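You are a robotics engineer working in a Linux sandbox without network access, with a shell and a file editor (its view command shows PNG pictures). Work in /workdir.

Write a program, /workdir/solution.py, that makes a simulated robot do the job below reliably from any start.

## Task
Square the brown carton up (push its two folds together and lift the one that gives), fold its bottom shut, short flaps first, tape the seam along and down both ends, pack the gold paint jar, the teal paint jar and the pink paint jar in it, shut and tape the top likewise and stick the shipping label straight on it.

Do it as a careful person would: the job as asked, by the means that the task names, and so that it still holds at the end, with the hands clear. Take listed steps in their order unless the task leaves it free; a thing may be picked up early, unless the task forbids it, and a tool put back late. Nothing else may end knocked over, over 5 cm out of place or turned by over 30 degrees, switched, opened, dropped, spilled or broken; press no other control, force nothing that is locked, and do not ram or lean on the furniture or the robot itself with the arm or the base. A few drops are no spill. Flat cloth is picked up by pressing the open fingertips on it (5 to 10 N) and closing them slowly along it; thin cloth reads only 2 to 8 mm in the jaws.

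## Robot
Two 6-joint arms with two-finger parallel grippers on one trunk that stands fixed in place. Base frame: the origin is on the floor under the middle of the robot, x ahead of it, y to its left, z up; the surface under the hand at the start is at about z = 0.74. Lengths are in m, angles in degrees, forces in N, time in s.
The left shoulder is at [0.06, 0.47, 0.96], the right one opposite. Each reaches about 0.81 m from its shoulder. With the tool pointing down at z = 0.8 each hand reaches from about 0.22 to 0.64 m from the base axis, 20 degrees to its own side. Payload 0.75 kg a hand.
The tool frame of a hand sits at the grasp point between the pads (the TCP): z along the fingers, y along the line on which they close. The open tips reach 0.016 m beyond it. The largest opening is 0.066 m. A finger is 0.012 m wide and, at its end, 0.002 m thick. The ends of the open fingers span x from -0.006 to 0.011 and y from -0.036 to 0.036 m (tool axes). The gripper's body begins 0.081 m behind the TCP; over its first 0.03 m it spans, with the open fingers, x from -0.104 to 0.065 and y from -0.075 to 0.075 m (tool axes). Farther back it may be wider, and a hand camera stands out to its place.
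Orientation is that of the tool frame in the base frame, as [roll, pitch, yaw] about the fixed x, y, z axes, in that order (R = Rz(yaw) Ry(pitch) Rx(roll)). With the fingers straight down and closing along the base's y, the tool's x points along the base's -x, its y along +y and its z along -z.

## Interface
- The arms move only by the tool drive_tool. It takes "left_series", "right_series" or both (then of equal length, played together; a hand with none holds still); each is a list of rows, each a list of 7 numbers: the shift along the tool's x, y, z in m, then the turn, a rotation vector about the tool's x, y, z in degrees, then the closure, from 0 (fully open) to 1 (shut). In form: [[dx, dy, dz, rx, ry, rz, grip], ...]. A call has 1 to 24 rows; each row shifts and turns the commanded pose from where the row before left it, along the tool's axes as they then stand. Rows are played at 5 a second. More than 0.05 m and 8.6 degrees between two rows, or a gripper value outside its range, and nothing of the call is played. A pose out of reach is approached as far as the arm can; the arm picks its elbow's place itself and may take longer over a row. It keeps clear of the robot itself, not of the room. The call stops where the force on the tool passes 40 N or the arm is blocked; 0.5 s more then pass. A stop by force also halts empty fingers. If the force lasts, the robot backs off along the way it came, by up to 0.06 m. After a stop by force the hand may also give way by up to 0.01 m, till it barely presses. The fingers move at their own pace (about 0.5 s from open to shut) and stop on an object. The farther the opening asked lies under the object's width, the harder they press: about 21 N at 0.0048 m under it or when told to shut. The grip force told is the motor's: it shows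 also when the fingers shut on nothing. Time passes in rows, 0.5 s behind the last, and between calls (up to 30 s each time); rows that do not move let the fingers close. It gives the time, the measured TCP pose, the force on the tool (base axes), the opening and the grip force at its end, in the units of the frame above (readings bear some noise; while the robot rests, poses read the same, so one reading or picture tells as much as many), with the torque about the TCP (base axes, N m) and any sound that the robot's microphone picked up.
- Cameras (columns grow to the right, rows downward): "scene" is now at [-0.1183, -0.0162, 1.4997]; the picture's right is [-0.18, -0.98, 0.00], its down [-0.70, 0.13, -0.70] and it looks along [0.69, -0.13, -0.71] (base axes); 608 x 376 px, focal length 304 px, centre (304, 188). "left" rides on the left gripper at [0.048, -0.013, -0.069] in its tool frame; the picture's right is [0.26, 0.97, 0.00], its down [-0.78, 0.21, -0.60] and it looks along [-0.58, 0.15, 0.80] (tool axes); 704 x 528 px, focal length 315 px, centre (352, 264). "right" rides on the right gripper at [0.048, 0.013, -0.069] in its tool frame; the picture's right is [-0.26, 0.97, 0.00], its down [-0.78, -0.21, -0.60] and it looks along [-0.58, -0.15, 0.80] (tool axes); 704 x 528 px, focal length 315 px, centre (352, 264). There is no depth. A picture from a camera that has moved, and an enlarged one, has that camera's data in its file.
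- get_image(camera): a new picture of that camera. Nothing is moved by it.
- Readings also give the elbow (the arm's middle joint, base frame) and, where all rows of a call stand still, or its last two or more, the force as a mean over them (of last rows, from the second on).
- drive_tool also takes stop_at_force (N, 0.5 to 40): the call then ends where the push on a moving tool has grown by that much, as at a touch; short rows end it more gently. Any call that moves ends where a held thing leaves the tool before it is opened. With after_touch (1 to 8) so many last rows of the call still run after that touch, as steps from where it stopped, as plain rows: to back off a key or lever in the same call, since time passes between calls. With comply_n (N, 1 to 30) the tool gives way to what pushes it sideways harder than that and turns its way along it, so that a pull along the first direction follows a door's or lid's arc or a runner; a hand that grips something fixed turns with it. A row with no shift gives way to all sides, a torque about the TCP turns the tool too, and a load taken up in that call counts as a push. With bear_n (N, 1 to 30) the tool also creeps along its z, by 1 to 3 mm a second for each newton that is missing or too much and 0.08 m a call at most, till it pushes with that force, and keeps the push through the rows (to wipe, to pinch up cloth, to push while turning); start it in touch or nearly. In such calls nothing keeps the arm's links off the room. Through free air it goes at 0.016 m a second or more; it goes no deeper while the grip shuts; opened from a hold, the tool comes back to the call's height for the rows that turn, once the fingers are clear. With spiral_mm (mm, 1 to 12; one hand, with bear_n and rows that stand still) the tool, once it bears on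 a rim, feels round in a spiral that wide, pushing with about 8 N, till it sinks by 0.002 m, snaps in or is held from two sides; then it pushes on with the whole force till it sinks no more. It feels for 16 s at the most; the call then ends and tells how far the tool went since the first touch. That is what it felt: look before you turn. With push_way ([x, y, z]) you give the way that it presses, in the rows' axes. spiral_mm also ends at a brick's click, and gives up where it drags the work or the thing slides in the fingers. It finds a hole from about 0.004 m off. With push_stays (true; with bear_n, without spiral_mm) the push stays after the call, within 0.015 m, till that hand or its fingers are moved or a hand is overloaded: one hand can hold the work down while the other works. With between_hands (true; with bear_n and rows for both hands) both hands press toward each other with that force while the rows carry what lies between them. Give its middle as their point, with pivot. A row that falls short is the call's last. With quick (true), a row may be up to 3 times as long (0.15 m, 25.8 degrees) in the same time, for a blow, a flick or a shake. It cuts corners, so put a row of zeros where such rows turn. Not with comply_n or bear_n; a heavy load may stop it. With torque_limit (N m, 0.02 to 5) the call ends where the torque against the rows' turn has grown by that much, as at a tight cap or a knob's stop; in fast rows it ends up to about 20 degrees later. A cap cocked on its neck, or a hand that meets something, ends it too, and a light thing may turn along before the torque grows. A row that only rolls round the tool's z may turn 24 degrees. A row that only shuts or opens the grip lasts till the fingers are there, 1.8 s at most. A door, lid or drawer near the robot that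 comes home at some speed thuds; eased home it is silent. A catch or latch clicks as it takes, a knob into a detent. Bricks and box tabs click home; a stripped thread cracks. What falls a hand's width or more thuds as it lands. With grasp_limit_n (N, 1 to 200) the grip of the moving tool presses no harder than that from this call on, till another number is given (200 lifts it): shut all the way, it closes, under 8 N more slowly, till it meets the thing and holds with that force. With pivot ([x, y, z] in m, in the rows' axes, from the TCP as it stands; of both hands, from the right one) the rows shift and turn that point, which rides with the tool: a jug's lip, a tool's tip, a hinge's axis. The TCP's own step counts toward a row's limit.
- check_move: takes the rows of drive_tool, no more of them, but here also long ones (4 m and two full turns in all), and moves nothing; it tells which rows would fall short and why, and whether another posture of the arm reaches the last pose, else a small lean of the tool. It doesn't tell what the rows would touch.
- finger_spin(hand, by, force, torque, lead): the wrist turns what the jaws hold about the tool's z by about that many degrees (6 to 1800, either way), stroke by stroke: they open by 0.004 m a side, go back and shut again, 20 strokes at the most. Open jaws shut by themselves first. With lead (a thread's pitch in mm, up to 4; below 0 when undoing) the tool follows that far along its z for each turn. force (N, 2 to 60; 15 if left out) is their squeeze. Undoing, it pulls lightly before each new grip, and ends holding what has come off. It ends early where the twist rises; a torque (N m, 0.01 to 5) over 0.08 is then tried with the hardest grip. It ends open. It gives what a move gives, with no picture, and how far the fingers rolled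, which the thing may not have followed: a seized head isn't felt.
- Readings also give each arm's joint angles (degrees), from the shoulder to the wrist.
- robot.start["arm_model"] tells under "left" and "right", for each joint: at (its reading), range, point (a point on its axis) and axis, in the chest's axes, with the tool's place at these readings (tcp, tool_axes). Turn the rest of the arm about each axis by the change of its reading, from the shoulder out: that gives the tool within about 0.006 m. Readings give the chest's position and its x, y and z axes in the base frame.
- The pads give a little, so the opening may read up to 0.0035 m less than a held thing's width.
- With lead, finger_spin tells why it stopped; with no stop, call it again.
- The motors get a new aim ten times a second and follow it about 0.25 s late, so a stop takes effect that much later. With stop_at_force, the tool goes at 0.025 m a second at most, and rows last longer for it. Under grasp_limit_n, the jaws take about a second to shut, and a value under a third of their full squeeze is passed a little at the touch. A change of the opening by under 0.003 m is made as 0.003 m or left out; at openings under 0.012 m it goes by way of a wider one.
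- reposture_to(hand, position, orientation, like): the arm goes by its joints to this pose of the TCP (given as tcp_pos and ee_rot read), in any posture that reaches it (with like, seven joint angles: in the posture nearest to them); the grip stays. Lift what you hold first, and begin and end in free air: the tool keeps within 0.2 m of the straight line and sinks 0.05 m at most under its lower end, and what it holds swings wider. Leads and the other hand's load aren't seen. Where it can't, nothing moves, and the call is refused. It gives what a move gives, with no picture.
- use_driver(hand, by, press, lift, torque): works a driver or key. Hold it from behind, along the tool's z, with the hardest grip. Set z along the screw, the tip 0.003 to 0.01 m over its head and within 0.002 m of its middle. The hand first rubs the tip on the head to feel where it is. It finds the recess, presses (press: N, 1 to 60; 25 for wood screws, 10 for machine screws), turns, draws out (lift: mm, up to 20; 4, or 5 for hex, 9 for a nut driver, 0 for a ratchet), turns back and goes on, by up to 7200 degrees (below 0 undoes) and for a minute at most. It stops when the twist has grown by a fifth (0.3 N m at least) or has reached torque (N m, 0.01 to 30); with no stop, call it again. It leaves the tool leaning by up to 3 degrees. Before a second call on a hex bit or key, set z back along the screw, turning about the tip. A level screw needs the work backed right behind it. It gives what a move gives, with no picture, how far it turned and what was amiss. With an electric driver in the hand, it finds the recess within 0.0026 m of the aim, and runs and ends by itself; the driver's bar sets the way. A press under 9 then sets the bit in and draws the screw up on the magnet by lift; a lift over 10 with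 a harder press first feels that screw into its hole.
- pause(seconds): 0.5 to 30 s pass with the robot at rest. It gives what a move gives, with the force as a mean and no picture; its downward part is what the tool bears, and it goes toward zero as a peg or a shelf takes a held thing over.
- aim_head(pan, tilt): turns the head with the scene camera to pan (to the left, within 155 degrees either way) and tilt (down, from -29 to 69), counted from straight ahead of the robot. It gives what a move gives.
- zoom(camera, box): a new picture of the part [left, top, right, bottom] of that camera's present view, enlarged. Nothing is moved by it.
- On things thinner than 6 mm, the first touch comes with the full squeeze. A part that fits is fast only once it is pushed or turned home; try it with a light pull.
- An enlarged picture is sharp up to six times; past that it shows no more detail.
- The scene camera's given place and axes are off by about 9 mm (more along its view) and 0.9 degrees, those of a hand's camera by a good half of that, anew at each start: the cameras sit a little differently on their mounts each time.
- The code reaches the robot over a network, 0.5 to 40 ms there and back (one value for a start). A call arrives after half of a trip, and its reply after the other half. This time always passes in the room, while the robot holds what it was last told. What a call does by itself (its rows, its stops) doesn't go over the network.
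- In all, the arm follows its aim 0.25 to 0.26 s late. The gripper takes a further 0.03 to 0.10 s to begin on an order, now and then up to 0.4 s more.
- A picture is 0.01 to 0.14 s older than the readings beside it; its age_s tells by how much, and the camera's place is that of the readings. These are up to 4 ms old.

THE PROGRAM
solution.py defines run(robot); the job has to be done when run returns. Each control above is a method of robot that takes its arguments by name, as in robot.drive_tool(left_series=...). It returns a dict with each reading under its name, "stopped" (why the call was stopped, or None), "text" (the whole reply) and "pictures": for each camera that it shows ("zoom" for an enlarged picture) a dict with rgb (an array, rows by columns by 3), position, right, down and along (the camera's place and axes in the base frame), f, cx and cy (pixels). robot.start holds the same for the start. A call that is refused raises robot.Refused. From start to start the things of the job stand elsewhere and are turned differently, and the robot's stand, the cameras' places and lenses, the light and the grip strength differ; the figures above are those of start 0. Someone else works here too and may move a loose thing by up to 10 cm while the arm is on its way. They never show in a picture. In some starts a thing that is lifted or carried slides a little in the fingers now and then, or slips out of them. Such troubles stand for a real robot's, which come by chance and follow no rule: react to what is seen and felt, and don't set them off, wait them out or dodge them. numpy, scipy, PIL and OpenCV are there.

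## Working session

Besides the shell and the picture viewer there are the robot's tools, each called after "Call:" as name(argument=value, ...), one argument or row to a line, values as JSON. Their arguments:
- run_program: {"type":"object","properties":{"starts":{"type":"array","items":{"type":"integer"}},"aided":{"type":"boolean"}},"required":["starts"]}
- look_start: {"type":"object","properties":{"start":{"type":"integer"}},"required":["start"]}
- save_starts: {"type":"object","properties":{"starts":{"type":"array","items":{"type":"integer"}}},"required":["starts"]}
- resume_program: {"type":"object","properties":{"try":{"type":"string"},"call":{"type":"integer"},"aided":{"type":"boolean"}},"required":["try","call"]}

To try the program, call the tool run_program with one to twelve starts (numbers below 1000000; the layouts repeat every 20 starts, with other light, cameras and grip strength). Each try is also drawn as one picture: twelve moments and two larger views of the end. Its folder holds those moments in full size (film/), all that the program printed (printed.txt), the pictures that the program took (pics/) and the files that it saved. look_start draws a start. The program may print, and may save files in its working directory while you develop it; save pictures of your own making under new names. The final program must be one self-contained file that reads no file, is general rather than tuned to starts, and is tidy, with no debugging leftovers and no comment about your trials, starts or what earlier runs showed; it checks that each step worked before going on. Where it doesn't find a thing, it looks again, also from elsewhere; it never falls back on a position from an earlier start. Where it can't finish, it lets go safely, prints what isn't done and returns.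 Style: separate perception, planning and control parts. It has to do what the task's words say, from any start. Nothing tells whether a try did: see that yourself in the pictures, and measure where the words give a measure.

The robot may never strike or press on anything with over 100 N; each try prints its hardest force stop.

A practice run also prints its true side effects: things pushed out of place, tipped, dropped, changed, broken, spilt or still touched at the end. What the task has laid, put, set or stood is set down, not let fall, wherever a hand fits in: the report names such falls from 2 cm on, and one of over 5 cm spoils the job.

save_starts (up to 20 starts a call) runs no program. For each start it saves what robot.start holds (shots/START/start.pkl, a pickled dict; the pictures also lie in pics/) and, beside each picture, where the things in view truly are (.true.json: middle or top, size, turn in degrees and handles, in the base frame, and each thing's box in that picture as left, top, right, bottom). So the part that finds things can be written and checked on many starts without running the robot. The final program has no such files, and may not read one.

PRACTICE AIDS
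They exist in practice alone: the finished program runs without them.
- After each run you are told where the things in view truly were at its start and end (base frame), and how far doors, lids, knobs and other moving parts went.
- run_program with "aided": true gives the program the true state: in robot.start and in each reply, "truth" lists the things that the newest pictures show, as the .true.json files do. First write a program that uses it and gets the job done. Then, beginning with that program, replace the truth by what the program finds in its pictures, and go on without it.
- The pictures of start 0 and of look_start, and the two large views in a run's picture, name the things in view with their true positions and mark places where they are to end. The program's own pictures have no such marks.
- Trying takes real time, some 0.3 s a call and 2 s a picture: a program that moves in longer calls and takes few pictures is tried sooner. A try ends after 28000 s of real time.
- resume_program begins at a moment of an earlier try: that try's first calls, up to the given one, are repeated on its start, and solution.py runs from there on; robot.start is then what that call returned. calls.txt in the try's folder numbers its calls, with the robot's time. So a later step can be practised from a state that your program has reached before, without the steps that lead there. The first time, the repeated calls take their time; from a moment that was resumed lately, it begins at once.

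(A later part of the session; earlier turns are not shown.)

```bash
cd /workdir && cat src/a_geom.py src/b_things.py
```

```text
import re
from contextlib import suppress
from dataclasses import dataclass, replace
from functools import cached_property, lru_cache, partial

import cv2
import numpy as np
from scipy import ndimage, optimize
from scipy.spatial.transform import Rotation

# =====================================================================================================
# Geometry
# =====================================================================================================

UP = np.array([0.0, 0.0, 1.0])


def vec(*parts):
    return np.array(parts, float)


def sin(degrees):
    return np.sin(np.radians(degrees))


def cos(degrees):
    return np.cos(np.radians(degrees))


def atan(y, x):
    return np.degrees(np.arctan2(y, x))


def norm(v):
    return float(np.linalg.norm(v))


def unit(v):
    return np.asarray(v, float) / norm(v)


def wrap(degrees, period=360):
    return (degrees + period / 2) % period - period / 2


def turn(rotation_vector):
    """Rotation matrix of a rotation vector in degrees."""
    return cv2.Rodrigues(np.radians(np.asarray(rotation_vector, float)))[0]


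def turn_of(matrix):
    return np.degrees(Rotation.from_matrix(matrix).as_rotvec())


def rx(degrees):
    return turn((degrees, 0, 0))


def ry(degrees):
    return turn((0, degrees, 0))


def rz(degrees):
    return turn((0, 0, degrees))


def axes(z, y=None, x=None):
    """Axes with the given z, and with y or x as near to the given one as that allows."""
    z = unit(z)
    if y is None:
        y = np.cross(z, x)
    x = unit(np.cross(y, z))
    return np.column_stack([x, np.cross(z, x), z])


class Pose:
    """A place and axes; also a frame in which points and other poses are given."""

    def __init__(self, p, R=np.eye(3)):
        self.p, self.R = np.array(p, float), np.array(R, float)

    def __matmul__(self, other):
        if isinstance(other, Pose):
            return Pose(self @ other.p, self.R @ other.R)
        return self.p + np.asarray(other, float) @ self.R.T

    def inverse(self):
        return Pose(-self.R.T @ self.p, self.R.T)

    def shifted(self, *shift):
        return Pose(self.p + np.ravel(shift), self.R)

    def toward(self, other, share):
        return Pose(self.p + share * (other.p - self.p), self.R @ turn(share * turn_of(self.R.T @ other.R)))

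    @property
    def yaw(self):
        return atan(self.R[1, 0], self.R[0, 0])


# ----- the arms ---------------------------------------------------------------------------------------

HANDS = ("left", "right")
SIDE = {"left": 1, "right": -1}
UPPER_ARM, FOREARM, HAND, ELBOW_OFFSET = 0.3059, 0.3, 0.1997, 11.31
FULL_OPENING = 0.066
JOINT_RANGE = np.array([[-175, 175], [-104, 70], [2, 178], [-175, 175], [-105, 126], [-175, 175]], float)


def shoulder(hand):
    return vec(0.06, 0.47 * SIDE[hand], 0.96)


def tool_at(hand, joints):
    """Forward kinematics."""
    swing, lift, elbow, twist, bend, roll = joints
    s = -SIDE[hand]
    forearm = rz(s * swing) @ ry(lift + elbow - 90)
    wrist = shoulder(hand) + rz(s * swing) @ ry(lift + ELBOW_OFFSET) @ UP * UPPER_ARM + forearm[:, 0] * FOREARM
    R = forearm @ rx(s * twist) @ ry(bend) @ rx(s * roll) @ ry(90)
    return Pose(wrist + R[:, 2] * HAND, R)


def joints_for(hand, pose):
    """Inverse kinematics with the elbow up and the wrist bent forward, for a pose within reach."""
    s = -SIDE[hand]
    wrist = pose.p - pose.R[:, 2] * HAND - shoulder(hand)
    swing, out, reach = atan(wrist[1], wrist[0]), norm(wrist[:2]), norm(wrist)
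    inner = np.degrees(np.arccos((UPPER_ARM ** 2 + reach ** 2 - FOREARM ** 2) / (2 * UPPER_ARM * reach)))
    lean = atan(out, wrist[2]) - inner
    pitch = atan(UPPER_ARM * cos(lean) - wrist[2], out - UPPER_ARM * sin(lean))
    M = (rz(swing) @ ry(pitch)).T @ pose.R @ ry(-90)
    bend = np.degrees(np.arccos(np.clip(M[0, 0], -1, 1)))
    lift = lean - ELBOW_OFFSET
    return vec(s * swing, lift, pitch + 90 - lift, s * atan(M[1, 0], -M[2, 0]), bend, s * atan(M[0, 1], M[0, 2]))


def within_reach(hand, pose):
    """The pose itself, or the nearest one with the same axes that the arm reaches."""
    wrist = pose @ (0, 0, -HAND) - shoulder(hand)
    return pose.shifted(unit(wrist) * np.clip(norm(wrist), 0.06, UPPER_ARM + FOREARM - 0.006) - wrist)


def flip_wrist(joints):
    """The other posture of the wrist for the same pose."""
    return wrap(joints * vec(1, 1, 1, 1, -1, 1) + vec(0, 0, 0, 180, 0, 180))


def joints_near(hand, pose, like):
    joints = joints_for(hand, within_reach(hand, pose))
    return min((joints, flip_wrist(joints)), key=lambda option: norm(option - like))


def between(poses, step=0.02, swing=5.0):
    """The poses with more of them in between."""
    path = [poses[0]]
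    for first, second in zip(poses, poses[1:]):
        way = first.inverse() @ second
        count = int(np.ceil(max(norm(way.p) / step, norm(turn_of(way.R)) / swing, 1e-9)))
        path += [first.toward(second, (k + 1) / count) for k in range(count)]
    return path


def wrist_travel(hand, first, second):
    """Degrees that the forearm would twist between two poses at its fastest pace; it whirls near a straight wrist."""
    twists = [joints_for(hand, within_reach(hand, first.toward(second, k / 4)))[3] for k in range(5)]
    return 4 * np.abs(wrap(np.diff(twists), 180)).max()


def postures(hand, poses):
    """The joints along the poses, for each of the wrist's two postures; the arm keeps the one that it begins in."""
    joints = np.array([joints_for(hand, within_reach(hand, pose)) for pose in poses])
    return [np.unwrap(each, period=360, axis=0) for each in (joints, flip_wrist(joints))]


def joint_spare(joints):
    """Degrees to the nearest joint limit."""
    return float(np.minimum(joints - JOINT_RANGE[:, 0], JOINT_RANGE[:, 1] - joints).min())


def least_bend(joints):
    """Degrees by which the wrist stays bent on its way through the joints; near straight, the forearm whirls."""
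    bends = joints[:, 4] * np.exp(1j * np.radians(joints[:, 3]))
    return float(np.abs(np.interp(np.linspace(0, len(bends) - 1, 12 * len(bends)), range(len(bends)), bends)).min())
# ----- the things -------------------------------------------------------------------------------------
# A shape is a list of convex parts, each an array of its corners.

TABLE = 0.74
PLATE_FRONT, PLATE_REAR, PLATE_SIDE, PLATE_TOP = 0.18, -0.24, 0.605, 0.83
JARS = ("gold", "teal", "pink")
JAR_RADIUS, JAR_HEIGHT = 0.024, 0.064
LENGTH, WIDTH, DEPTH, FLAP, CARD = 0.22, 0.15, 0.096, 0.075, 0.0035
LABEL_LENGTH, LABEL_WIDTH, FEEDER_TOP = 0.114, 0.076, 0.815
LABEL_PINCH, LABEL_DROOP = -0.04, 29


def block(xs, ys, zs):
    return np.array([(x, y, z) for x in xs for y in ys for z in zs], float)


def cylinder(x, y, radius, zs):
    return np.array([(x + radius * cos(a), y + radius * sin(a), z) for a in range(0, 360, 15) for z in zs])


def placed(pose, shape):
    return [pose @ part for part in shape]


def on_table(x, y, yaw=0.0, height=0.0):
    return Pose((x, y, TABLE + height), rz(yaw))


JAR = [cylinder(0, 0, 0.0238, (0.003, 0.043)), cylinder(0, 0, 0.0225, (0.05, JAR_HEIGHT))]
LABEL = [block((-LABEL_LENGTH / 2, LABEL_LENGTH / 2), (-LABEL_WIDTH / 2, LABEL_WIDTH / 2), (0,))]
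FEEDER = [block((-0.034, 0.086), (-0.06, 0.06), (TABLE - FEEDER_TOP, 0)), *LABEL]
LEAFLET = [np.array([(x, y, z) for x, z in ((0, 0), (0.134, 0.265)) for y in (-0.21, 0.21)])]
LEAFLET_BULK = [block((0.134 * k / 10, 0.19), (-0.21, 0.21), (0, 0.265 * (k + 0.5) / 10)) for k in range(10)]

# The tape gun's frame: from the middle of the roller, x toward the nose, z up as the gun lies on the table.
GUN_AXIS_HEIGHT, GUN_MIDDLE = 0.029, vec(-0.14, 0.05, 0)
GUN_ROLL = [cylinder(-0.108, 0.06, 0.054, (-0.023, 0.025))]
GUN_RED = [cylinder(-0.108, 0.06, 0.037, (0.026,)), block((-0.291, -0.166), (0.0235, 0.0435), (-0.017, 0.017))]
GUN_STRIP = [cylinder(0, 0, 0.012, (-0.023, 0.025)),
             np.array([(x, y, z) for x, y in ((-0.064, 0.091), (-0.01, -0.007)) for z in (-0.023, 0.025)])]
GUN = GUN_ROLL + GUN_RED + GUN_STRIP


def handle_grip(pitch, along, across, up):
    """The tool in the gun's frame."""
    return Pose((along, across, up), axes((sin(pitch), 0, -cos(pitch)), y=(0, -1, 0)))


# The gun is taken at 35 degrees. It may swing down in the jaws, at most till it rests against the hand.
TAKING_GRIP, SWUNG_GRIP = handle_grip(35, -0.195, 0.0315, -0.006), handle_grip(49, -0.206, 0.035, -0.008)

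# How far the short and the long flaps of one end are folded in.
FLAPS_OPEN, SHORTS_IN, HALF_SHUT, FLAPS_SHUT = (0, 0), (93, 0), (93, 45), (93, 90)
STANDING, LYING, UPSIDE_DOWN = 0, -90, -180
FLAT_SKEW = 88.0


def wall_frame(kind, side, skew):
    """The middle of a wall's inner face, y outward. Side 1 is the left short wall and the far long one."""
    if kind == "short":
        return Pose((-side * LENGTH / 2, 0, 0), rz(90 * side - skew))
    return Pose(side * WIDTH / 2 * vec(sin(skew), cos(skew), 0), rz(90 - 90 * side))


HINGE_HEIGHT = {"short": DEPTH / 2 - 0.004, "long": DEPTH / 2}


@lru_cache(maxsize=64)
def carton_panels(skew, flaps, other_flaps):
    panels = []
    for index, (kind, span) in enumerate((("short", WIDTH), ("long", LENGTH))):
        flap = block((0.0025 - span / 2, span / 2 - 0.0025), (0, CARD), (0, FLAP))
        parts = [block((-span / 2, span / 2), (0, CARD), (-DEPTH / 2, DEPTH / 2))]
        parts += [(Pose((0, 0, HINGE_HEIGHT[kind]), rx(angles[index])) @ flap) * (1, 1, end)
                  for end, angles in ((1, flaps), (-1, other_flaps))]
        panels += [wall_frame(kind, side, skew) @ part for side in (1, -1) for part in parts]
    return np.array(panels)


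@dataclass(frozen=True)
class Carton:
    """The carton, resting on the table.

    Its frame lies in its middle, with x along the seam toward the right hand and z toward the end that is worked on.
    That end is up while it stands and toward the robot while it lies. Skew is how far it is from square.
    """

    x: float
    y: float
    heading: float = 0.0
    roll: float = STANDING
    skew: float = 0.0
    flaps: tuple = FLAPS_OPEN
    other_flaps: tuple = FLAPS_OPEN

    def but(self, **changes):
        return replace(self, **changes)

    def at(self, place):
        return self.but(x=place[0], y=place[1], heading=place[2])

    def toward(self, other, share):
        return self.but(**{name: getattr(self, name) + share * (getattr(other, name) - getattr(self, name))
                           for name in ("x", "y", "heading", "roll", "skew")})

    @property
    def is_tube(self):
        """Whether the end that is not worked on is still open."""
        return self.other_flaps == FLAPS_OPEN

    @property
    def may_shear(self):
        """It does unless it lies flat or an end is shut."""
        return self.skew != FLAT_SKEW and FLAPS_SHUT not in (self.flaps, self.other_flaps)

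    @property
    def place(self):
        return vec(self.x, self.y, self.heading)

    @property
    def p(self):
        return self.pose.p

    @cached_property
    def pose(self):
        R = rz(self.heading) @ ry(self.roll) @ rz(-90)
        return Pose((self.x, self.y, TABLE - (carton_panels(self.skew, self.flaps, self.other_flaps) @ R[2]).min()), R)

    @property
    def shape(self):
        return self.pose @ carton_panels(self.skew, self.flaps, self.other_flaps)

    @property
    def rim(self):
        return self.pose @ Pose((0, 0, DEPTH / 2))

    def hinge(self, kind, hand):
        """On the crease of the flap that this hand works: y outward, z along the open flap."""
        return self.pose @ wall_frame(kind, SIDE[hand], self.skew) @ Pose((0, CARD / 2, HINGE_HEIGHT[kind]))

    @property
    def floor(self):
        """While it lies: on the table under the middle of its lower wall, x away from the robot."""
        return on_table(self.x, self.y, self.heading) @ Pose((0, WIDTH / 2 * sin(self.skew), 0))

    def skewed(self, skew):
        """While it lies: with another skew and the lower wall left in its place."""
        x, y, _ = self.floor @ (0, -WIDTH / 2 * sin(skew), 0)
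        return self.but(x=x, y=y, skew=skew)
```

```bash
cd /workdir && cat src/c_percept.py
```

```text
# =====================================================================================================
# Perception
# =====================================================================================================

# hue, its tolerance, and the ranges of saturation and of brightness; the table is grey with brightness 1
COLOURS = {
    "card": (31, 13, (0.22, 0.61), (0.15, 9)),
    "tape": (30, 6.5, (0.6, 9), (0.25, 9)),
    "brown": (31, 13, (0.22, 9), (0.15, 9)),
    "gold": (43, 6.5, (0.5, 9), (0.5, 9)),
    "teal": (177, 20, (0.33, 9), (0.3, 9)),
    "pink": (331, 16, (0.42, 9), (0.4, 9)),
    "red": (3, 13, (0.42, 9), (0.3, 9)),
    "vivid": (0, 999, (0.33, 9), (0.25, 9)),
    "white": (0, 999, (-9, 0.15), (1.25, 9)),
    "grey": (0, 999, (-9, 0.13), (0.68, 1.3)),
    "dark": (0, 999, (-9, 0.28), (-9, 0.6)),
}


def ramp(excess, width):
    return np.clip(0.5 + excess / width, 0, 1)


class View:
    """A picture with the camera that took it."""

    def __init__(self, picture, mount=Pose((0, 0, 0)), grey=128.0):
        self.picture = picture
        self.pose = Pose(picture["position"], np.column_stack([picture[k] for k in ("right", "down", "along")])) @ mount
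        self.focal, self.centre = picture["f"], vec(picture["cx"], picture["cy"]) - 0.5
        self.size = vec(*picture["rgb"].shape[1::-1])
        self.grey = grey

    @cached_property
    def hsv(self):
        balanced = cv2.GaussianBlur(np.float32(self.picture["rgb"] / self.grey), (0, 0), 0.7)
        return cv2.split(cv2.cvtColor(balanced, cv2.COLOR_RGB2HSV))

    def pixels(self, points):
        seen = (np.asarray(points) - self.pose.p) @ self.pose.R
        return self.centre + self.focal * seen[..., :2] / np.maximum(seen[..., 2:], 1e-3)

    def on_level(self, pixels, z):
        """Where the rays through the pixels meet a level."""
        flat = (np.asarray(pixels, float) - self.centre) / self.focal
        rays = np.concatenate([flat, np.ones_like(flat[..., :1])], -1) @ self.pose.R.T
        return self.pose.p + rays * (z - self.pose.p[2]) / rays[..., 2:]

    def scale(self, point):
        """Pixels to a metre at a point."""
        return self.focal / ((np.asarray(point) - self.pose.p) @ self.pose.R[:, 2])

    def colour(self, name):
        """From 0 to 1 for each pixel."""
        hue, tolerance, *ranges = COLOURS[name]
        match = ramp(tolerance - np.abs(wrap(self.hsv[0] - hue)), 4)
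        for channel, (low, high) in zip(self.hsv[1:], ranges):
            match = match * ramp(np.minimum(channel - low, high - channel), 0.1)
        return np.float32(match)

    def mask(self, shape):
        mask = np.zeros(self.picture["rgb"].shape[:2], np.uint8)
        for part in shape:
            corners = np.int32(np.clip(self.pixels(part), -9000, 9000) * 16)
            cv2.fillConvexPoly(mask, cv2.convexHull(corners), 1, cv2.LINE_8, 4)
        return mask

    def at(self, image, points, outside=0.0):
        """The values of an image of this view at points of the room."""
        return sample(image, self.pixels(points), outside)

    def evidence(self, name):
        """1 where a thing of that colour is, -1 where it is not, 0 where an arm may hide it."""
        return (2 * self.colour(name) - 1) * (1 - self.colour("dark"))


def sample(image, pixels, outside=0.0):
    return ndimage.map_coordinates(image, [pixels[..., 1], pixels[..., 0]], order=1, cval=outside)


def covered(view, evidence, shape):
    mask = view.mask(shape)
    return cv2.mean(evidence, mask)[0] * cv2.countNonZero(mask)


def climb(score, guess, steps, halvings=5):
    """Pattern search for the numbers with the highest score."""
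    best, steps = vec(*guess), vec(*steps)
    top = score(best)
    ways = list(np.eye(len(best)))
    ways += [a + sign * b for k, a in enumerate(ways) for b in ways[:k] for sign in (1, -1)]
    for _ in range(halvings + 1):
        for _ in range(12):
            before = top
            for way in ways:
                for sign in (1, -1):
                    while (tried := score(best + sign * way * steps)) > top:
                        best, top = best + sign * way * steps, tried
            if top == before:
                break
        steps = steps / 2
    return best, top


def filled(view, name, shape):
    """The share of a shape's unhidden part that has the colour."""
    mask = view.mask(shape)
    return cv2.mean(view.colour(name), mask)[0] / max(1e-3, cv2.mean(1 - view.colour("dark") * (1 - view.colour(name)), mask)[0])


# ----- the scene camera's mount and colours -----------------------------------------------------------

def plate_edges():
    """Points on the rear and side edges of the robot's own base plate, and the ways out from them."""
    rear = [((PLATE_REAR, y, PLATE_TOP), (-1, 0, 0)) for y in np.linspace(-0.585, 0.585, 70)]
    sides = [((x, s * PLATE_SIDE, PLATE_TOP), (0, s, 0)) for x in np.linspace(-0.23, -0.08, 25) for s in (1, -1)]
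    return (np.array(column, float) for column in zip(*rear, *sides))


def edges_seen(view, reach):
    """The plate's edge points that show as a step from dark to bright, with their pixels and normals."""
    points, ways = plate_edges()
    pixels = view.pixels(points)
    along = view.pixels(points + 0.001 * np.cross(UP, ways)) - pixels
    along /= np.linalg.norm(along, axis=1, keepdims=True) + 1e-9
    normal = along[:, ::-1] * (-1, 1)
    offsets = np.arange(-reach, reach + 0.1, 0.25)
    across = pixels[:, None] + offsets[:, None] * normal[:, None]
    bright = np.float32(view.picture["rgb"].max(2))
    profile = np.mean([sample(bright, across + k * along[:, None], np.nan) for k in (-1, 0, 1)], 0)
    slope = ndimage.gaussian_filter1d(profile, 3, axis=1, order=1, mode="nearest")
    found = []
    for k in np.flatnonzero(np.isfinite(profile).all(1)):
        peak = slope[k].argmax()
        if 8 <= peak < len(offsets) - 8 and profile[k, peak + 8] > 1.4 * profile[k, peak - 8]:
            before, top, after = slope[k, peak - 1:peak + 2]
            offset = offsets[peak] + 0.125 * (before - after) / (before - 2 * top + after - 1e-9)
            found.append((*points[k], *(pixels[k] + offset * normal[k]), *normal[k]))
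    return np.reshape(found, (-1, 7))


def mount_from(pictures):
    """How the scene camera truly sits on its mount, from pictures of the base plate."""
    usual = vec(0.006, 0.006, 0.009, 0.6, 0.6, 0.6)
    numbers = np.zeros(6)

    def mount(x):
        return Pose(x[:3], turn(x[3:]))

    for reach in (16, 7, 4):
        seen = [edges_seen(View(picture, mount(numbers)), reach * picture["f"] / 250) for picture in pictures]

        def misses(x):
            gaps = [np.sum((View(picture, mount(x)).pixels(rows[:, :3]) - rows[:, 3:5]) * rows[:, 5:], 1)
                    for picture, rows in zip(pictures, seen)]
            return np.concatenate([*gaps, 0.25 * x / usual])

        numbers = optimize.least_squares(misses, numbers, loss="cauchy", f_scale=reach / 10, x_scale=usual).x
    return mount(numbers)


def table_grey(view):
    """The colour of the bare table in this camera."""
    points = block(np.linspace(0.2, 0.6, 40), np.linspace(-0.7, 0.8, 150), (TABLE,))
    colours = np.stack([view.at(np.float32(channel), points) for channel in cv2.split(view.picture["rgb"])], -1)
    pale = colours[colours.min(1) > 0.75 * colours.max(1)]
    return np.median(pale[pale.max(1) > 0.8 * np.median(pale)], 0) if len(pale) > 20 else view.grey


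# ----- the things -------------------------------------------------------------------------------------

def blobs(view, mask, z, least):
    """The middles, on a level, of the patches of at least that area (m2) over the table; the largest first."""
    _, _, stats, middles = cv2.connectedComponentsWithStats(np.uint8(mask > 0.5))
    found = [(area / view.scale(point) ** 2, point)
             for area, point in zip(stats[1:, cv2.CC_STAT_AREA], view.on_level(middles[1:], z))]
    return [point for area, point in sorted(found, key=lambda blob: -blob[0])
            if area > least and 0.17 < point[0] < 0.8 and abs(point[1]) < 0.9]


def find_jar(view, colour, near=None, foot=TABLE):
    """The foot of the upright jar of that colour, or None. Its label is left out, and its colour must end with it."""
    match, evidence = view.colour(colour), view.evidence(colour)
    top, around = [cylinder(0, 0, 0.023, (0.044, JAR_HEIGHT))], [cylinder(0, 0, 0.035, (-0.004, 0.072))]

    def quality(x):
        jar = Pose((*x, foot))
        inside, ring = view.mask(placed(jar, top)), view.mask(placed(jar, around)) & ~view.mask(placed(jar, JAR))
        return cv2.mean(evidence, inside)[0] - 1.5 * cv2.mean(match, ring)[0]

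    points = blobs(view, match, foot + 0.05, 0.0005)[:4] if near is None else [near]
    fits = [climb(quality, point[:2], (0.008, 0.008), 4) for point in points]
    place, best = max(fits, key=lambda result: result[1], default=(None, 0))
    return Pose((*place, foot)) if best > 0.45 else None


def fit_on_table(view, layers, starts, height=0.0, steps=(0.016, 0.016, 8)):
    """The place and yaw at which the shapes of the layers, each with its evidence, fit best."""
    def score(x):
        return sum(covered(view, evidence, placed(on_table(*x, height), shape)) for evidence, shape in layers)

    rough = max((climb(score, start, steps, 1) for start in starts), key=lambda result: result[1])[0]
    return on_table(*climb(score, rough, np.divide(steps, 4), 3)[0], height)


def find_gun(view):
    """The frame of the tape gun as it lies, or None."""
    rolls = blobs(view, view.colour("tape"), TABLE + 0.04, 0.002)
    starts = [(*(roll - rz(yaw) @ (-0.11, 0.058, 0))[:2], yaw) for roll in rolls[:3] for yaw in (-30, 10, 50)]
    if not starts:
        return None
    body = np.maximum(view.evidence("tape"), view.evidence("red"))
    gun = fit_on_table(view, [(view.evidence("red"), GUN_RED), (body, GUN_ROLL)], starts, GUN_AXIS_HEIGHT)
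    return gun if filled(view, "red", placed(gun, GUN_RED)) > 0.7 else None


def find_grip(view, tool):
    """How the tape gun stands to the hand's reading, as the tool's pose in the gun's frame; or None.

    A picture does not tell how far off a thing is; that is settled by how much each number usually varies.
    """
    usual = vec(0.018, 0.003, 0.004, 2.5, 2.5, 1, 0.5)
    brown, tape, red = (view.evidence(name) for name in ("brown", "tape", "red"))
    layers = [(np.maximum(brown, red), GUN_ROLL), (tape, GUN_STRIP), (red, GUN_RED)]

    def gun(x):
        grip = TAKING_GRIP.toward(SWUNG_GRIP, 0.5 + x[6])
        return tool @ Pose((0, 0, 0), grip.R.T) @ Pose(x[:3], turn(x[3:6])) @ Pose(-grip.p)

    def score(x):
        area = sum(covered(view, evidence, placed(gun(x), shape)) for evidence, shape in layers) / view.scale(tool.p) ** 2
        return area - 0.0001 * np.sum((x / usual) ** 2)

    best = max((climb(score, np.r_[np.zeros(6), swing], usual, 3) for swing in (-0.5, 0.5)), key=lambda result: result[1])[0]
    return gun(best).inverse() @ tool if filled(view, "vivid", placed(gun(best), GUN_ROLL + GUN_RED)) > 0.7 else None


def fit_carton(view, evidence, guess, free_skew=False, reach=0.016):
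    """The carton that covers the evidence best near a guess, and its score in pixels."""
    def carton(x):
        heading = guess.heading + wrap(x[2] - guess.heading, 180)
        return guess.but(x=x[0], y=x[1], heading=heading, skew=x[3] if free_skew else guess.skew)

    count = 4 if free_skew else 3
    smooth = cv2.GaussianBlur(evidence, (0, 0), 0.0015 * view.scale(guess.pose.p))
    best, score = climb(lambda x: covered(view, smooth, carton(x).shape), (*guess.place, guess.skew)[:count],
                        (reach, reach, 6, 6)[:count], 4)
    return carton(best), score


def belied(view, carton):
    """Whether the upper side looks wrong for the carton's state. An open end is dark, and the bottom has tape on it."""
    patch = on_table(*carton.place) @ block((-0.05, 0.05), (-0.06, 0.06), (carton.shape[..., 2].max() - TABLE,))
    dark = np.quantile(view.at(view.hsv[2], np.linspace(np.linspace(*patch[:2], 12), np.linspace(*patch[2:], 12), 12)), 0.3) < 0.82
    if carton.roll == STANDING:
        return dark == (carton.flaps == FLAPS_SHUT)
    return dark or (filled(view, "tape", [patch]) > 0.2) != (carton.roll == UPSIDE_DOWN)


def find_carton(view, expected, *others):
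    """The carton in the state that fits best, near where it is expected or at any patch of card; or None."""
    evidence = view.evidence("brown")
    elsewhere = (point[:2] for point in blobs(view, view.colour("card"), expected.p[2], 0.015)[:3])
    for x, y in (expected.p[:2], *elsewhere):
        fits = [fit_carton(view, evidence, guess.but(x=x, y=y), guess.may_shear) for guess in (expected, *others)]
        merits = [score * (1 + 0.03 * (k == 0) - 0.2 * belied(view, fit)) for k, (fit, score) in enumerate(fits)]
        carton, score = fits[np.argmax(merits)]
        inside = view.mask(carton.shape)
        around = view.mask(carton.p + 1.2 * (carton.shape - carton.p)) - inside
        if (carton.x > 0.22 and score > 0.35 * inside.sum() and filled(view, "brown", carton.shape) > 0.85
                and cv2.mean(view.colour("card"), around)[0] < 0.35):
            return carton
    return None


def is_taped(view, carton):
    """Whether tape, which is richer in colour than the card beside it, runs along the seam and down the near wall."""
    pieces = [block((u, u + 0.04), (-0.006, 0.006), (CARD,)) for u in np.arange(-0.1, 0.08, 0.04)]
    pieces += [block((-LENGTH / 2 - CARD,), (-0.006, 0.006), (-0.03, -0.01))]
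    right, seam, left = (vec(*(cv2.mean(view.hsv[1], view.mask([carton.rim @ (piece + (0, y, 0))]))[0] for piece in pieces))
                         for y in (-0.055, 0, 0.055))
    return all(seam > 0.6 * (left + right))


def lies_in(view, colour, carton):
    """Whether a fair part of a jar of that colour shows within the carton."""
    inside = carton.pose @ block((-0.06, 0.06), (-WIDTH / 2, WIDTH / 2), (-DEPTH / 2, 0.02))
    return covered(view, view.colour(colour), [inside]) > 0.6 * (JAR_RADIUS * view.scale(carton.p)) ** 2


def bare_table(view, spot):
    return filled(view, "grey", [cylinder(spot[0], spot[1], 0.05, (TABLE,))])


def cloths(view):
    """The rough bulk of each brightly coloured thing on the table."""
    vivid = np.uint8(view.colour("vivid") * (1 - view.colour("brown")) > 0.5)
    shape = []
    for outline in cv2.findContours(vivid, cv2.RETR_EXTERNAL, cv2.CHAIN_APPROX_SIMPLE)[0]:
        points = view.on_level(cv2.convexHull(outline)[:, 0], TABLE + 0.02)
        middle = points.mean(0)
        if cv2.contourArea(outline) > 0.007 * view.scale(middle) ** 2 and 0.2 < middle[0] < 0.8:
            shape.append(points + 0.03 * UP)
    return shape


def paper(view):
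    """White paper, its print included."""
    size = 2 * int(0.006 * view.scale((0.5, 0, TABLE))) + 1
    closed = cv2.morphologyEx(np.uint8(view.colour("white") > 0.5), cv2.MORPH_CLOSE, np.ones((size, size)))
    return np.maximum(view.colour("white"), np.float32(cv2.erode(np.uint8(ndimage.binary_fill_holes(closed)), None)))


def find_label(view, z, yaws=(-25, 0, 25), near=None):
    """The frame of the label where it lies level, x along it, or None."""
    sheet = paper(view)
    best, found = 0.6, None
    for middle in blobs(view, sheet, z, 0.003)[:5]:
        if near is not None and norm(middle[:2] - near[:2]) > 0.12:
            continue
        label = fit_on_table(view, [(2 * sheet - 1, LABEL)], [(*middle[:2], yaw) for yaw in yaws], z - TABLE, (0.008, 0.008, 8))
        inside = view.mask(placed(label, LABEL))
        ring = view.mask(placed(label, [LABEL[0] * 1.3])) - inside
        quality = cv2.mean(sheet, inside)[0] - cv2.mean(sheet, ring)[0]
        if quality > best:
            best, found = quality, label
    return found


def find_hanging_label(view, pinch):
    """Where, across and in yaw, the label truly hangs from a pinch on its near end; or None."""
    sheet, usual = paper(view), vec(0.008, 0.015, 5, 6)
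    evidence = np.maximum(2 * sheet - 1, view.colour("dark") - 1)

    def shape(x):
        return placed(pinch @ Pose((x[0], x[1], 0), rz(x[2]) @ ry(LABEL_DROOP + x[3])) @ Pose((-LABEL_PINCH, 0, 0)), LABEL)

    best, area = climb(lambda x: covered(view, evidence, shape(x)) / view.scale(pinch.p) ** 2 - 0.00003 * np.sum((x / usual) ** 2),
                       np.zeros(4), usual, 4)
    return pinch @ Pose((0, best[1], 0), rz(best[2])) if area > 0.2 * LABEL_LENGTH * LABEL_WIDTH else None


def find_leaflet(view, table_edge):
    """The middle of the foot of the leaflet that stands behind the work, x toward its back, or None."""
    table = view.mask([block((table_edge, table_edge + 0.5), (-0.6, 0.5), (TABLE,))])
    sheet = paper(view)
    starts = [(table_edge + 0.35, middle[1], 0) for middle in blobs(view, sheet * table, TABLE, 0.02)]
    return fit_on_table(view, [((2 * sheet - 1) * table, LEAFLET)], starts) if starts else None


def find_table_edge(view):
    """How far ahead the table begins."""
    xs = np.arange(0.2, 0.36, 0.004)
    top = np.maximum(view.colour("grey"), view.colour("white"))
    bare = np.array([np.quantile(view.at(top, block((x,), np.linspace(-0.45, 0.45, 60), (TABLE,))), 0.8) for x in xs])
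    return xs[np.flatnonzero(np.r_[True, bare[1:] < 0.7])[-1]]


class Eyes:
    """Takes the pictures."""

    HEAD, NECK = vec(-0.207, 0, 1.49), 0.083
    SECTORS = ((0, 52), (-30, 52), (30, 52))

    def __init__(self, robot):
        self.robot, self.mount, self.grey, self.last = robot, Pose((0, 0, 0)), 128.0, None
        self.hand_greys = {hand: table_grey(View(robot.start["pictures"][hand])) for hand in HANDS}

    def picture(self, camera):
        return self.robot.get_image(camera=camera)["pictures"][camera]

    def wide(self, pan, tilt):
        self.robot.aim_head(pan=pan, tilt=tilt)
        self.last = View(self.picture("scene"), self.mount, self.grey)
        return self.last

    def calibrate(self):
        self.mount = mount_from([self.wide(pan, 66).picture for pan in (-130, -70, 70, 130)])
        self.grey = table_grey(self.wide(*self.SECTORS[0]))
        return View(self.last.picture, self.mount, self.grey)

    def close_up(self, point, radius):
        """An enlarged view of what lies within the radius of the point."""
        way = point - self.HEAD
        out = norm(way[:2]) - self.NECK
        self.robot.aim_head(pan=float(atan(way[1], way[0])), tilt=float(min(69, atan(-way[2], out))))
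        middle = self.last.size / 2
        half = middle * min(1, radius * self.last.focal / np.hypot(out, way[2]) / middle[1])
        box = [int(round(edge)) for edge in (*(middle - half), *(middle + half))]
        return View(self.robot.zoom(camera="scene", box=box)["pictures"]["zoom"], self.mount, self.grey)

    def from_hand(self, hand):
        return View(self.picture(hand), grey=self.hand_greys[hand])

    def find(self, finder, radius, near=None):
        """What the finder makes of a close look: near a point first, then wherever a wide look shows the thing."""
        found = None if near is None else finder(self.close_up(near, radius))
        if found is not None and norm((found.p - near)[:2]) < radius / 3:
            return found
        for sector in self.SECTORS:
            found = found or finder(self.wide(*sector))
            if found is not None and (found := finder(self.close_up(found.p, radius))) is not None:
                return found
        return None
```

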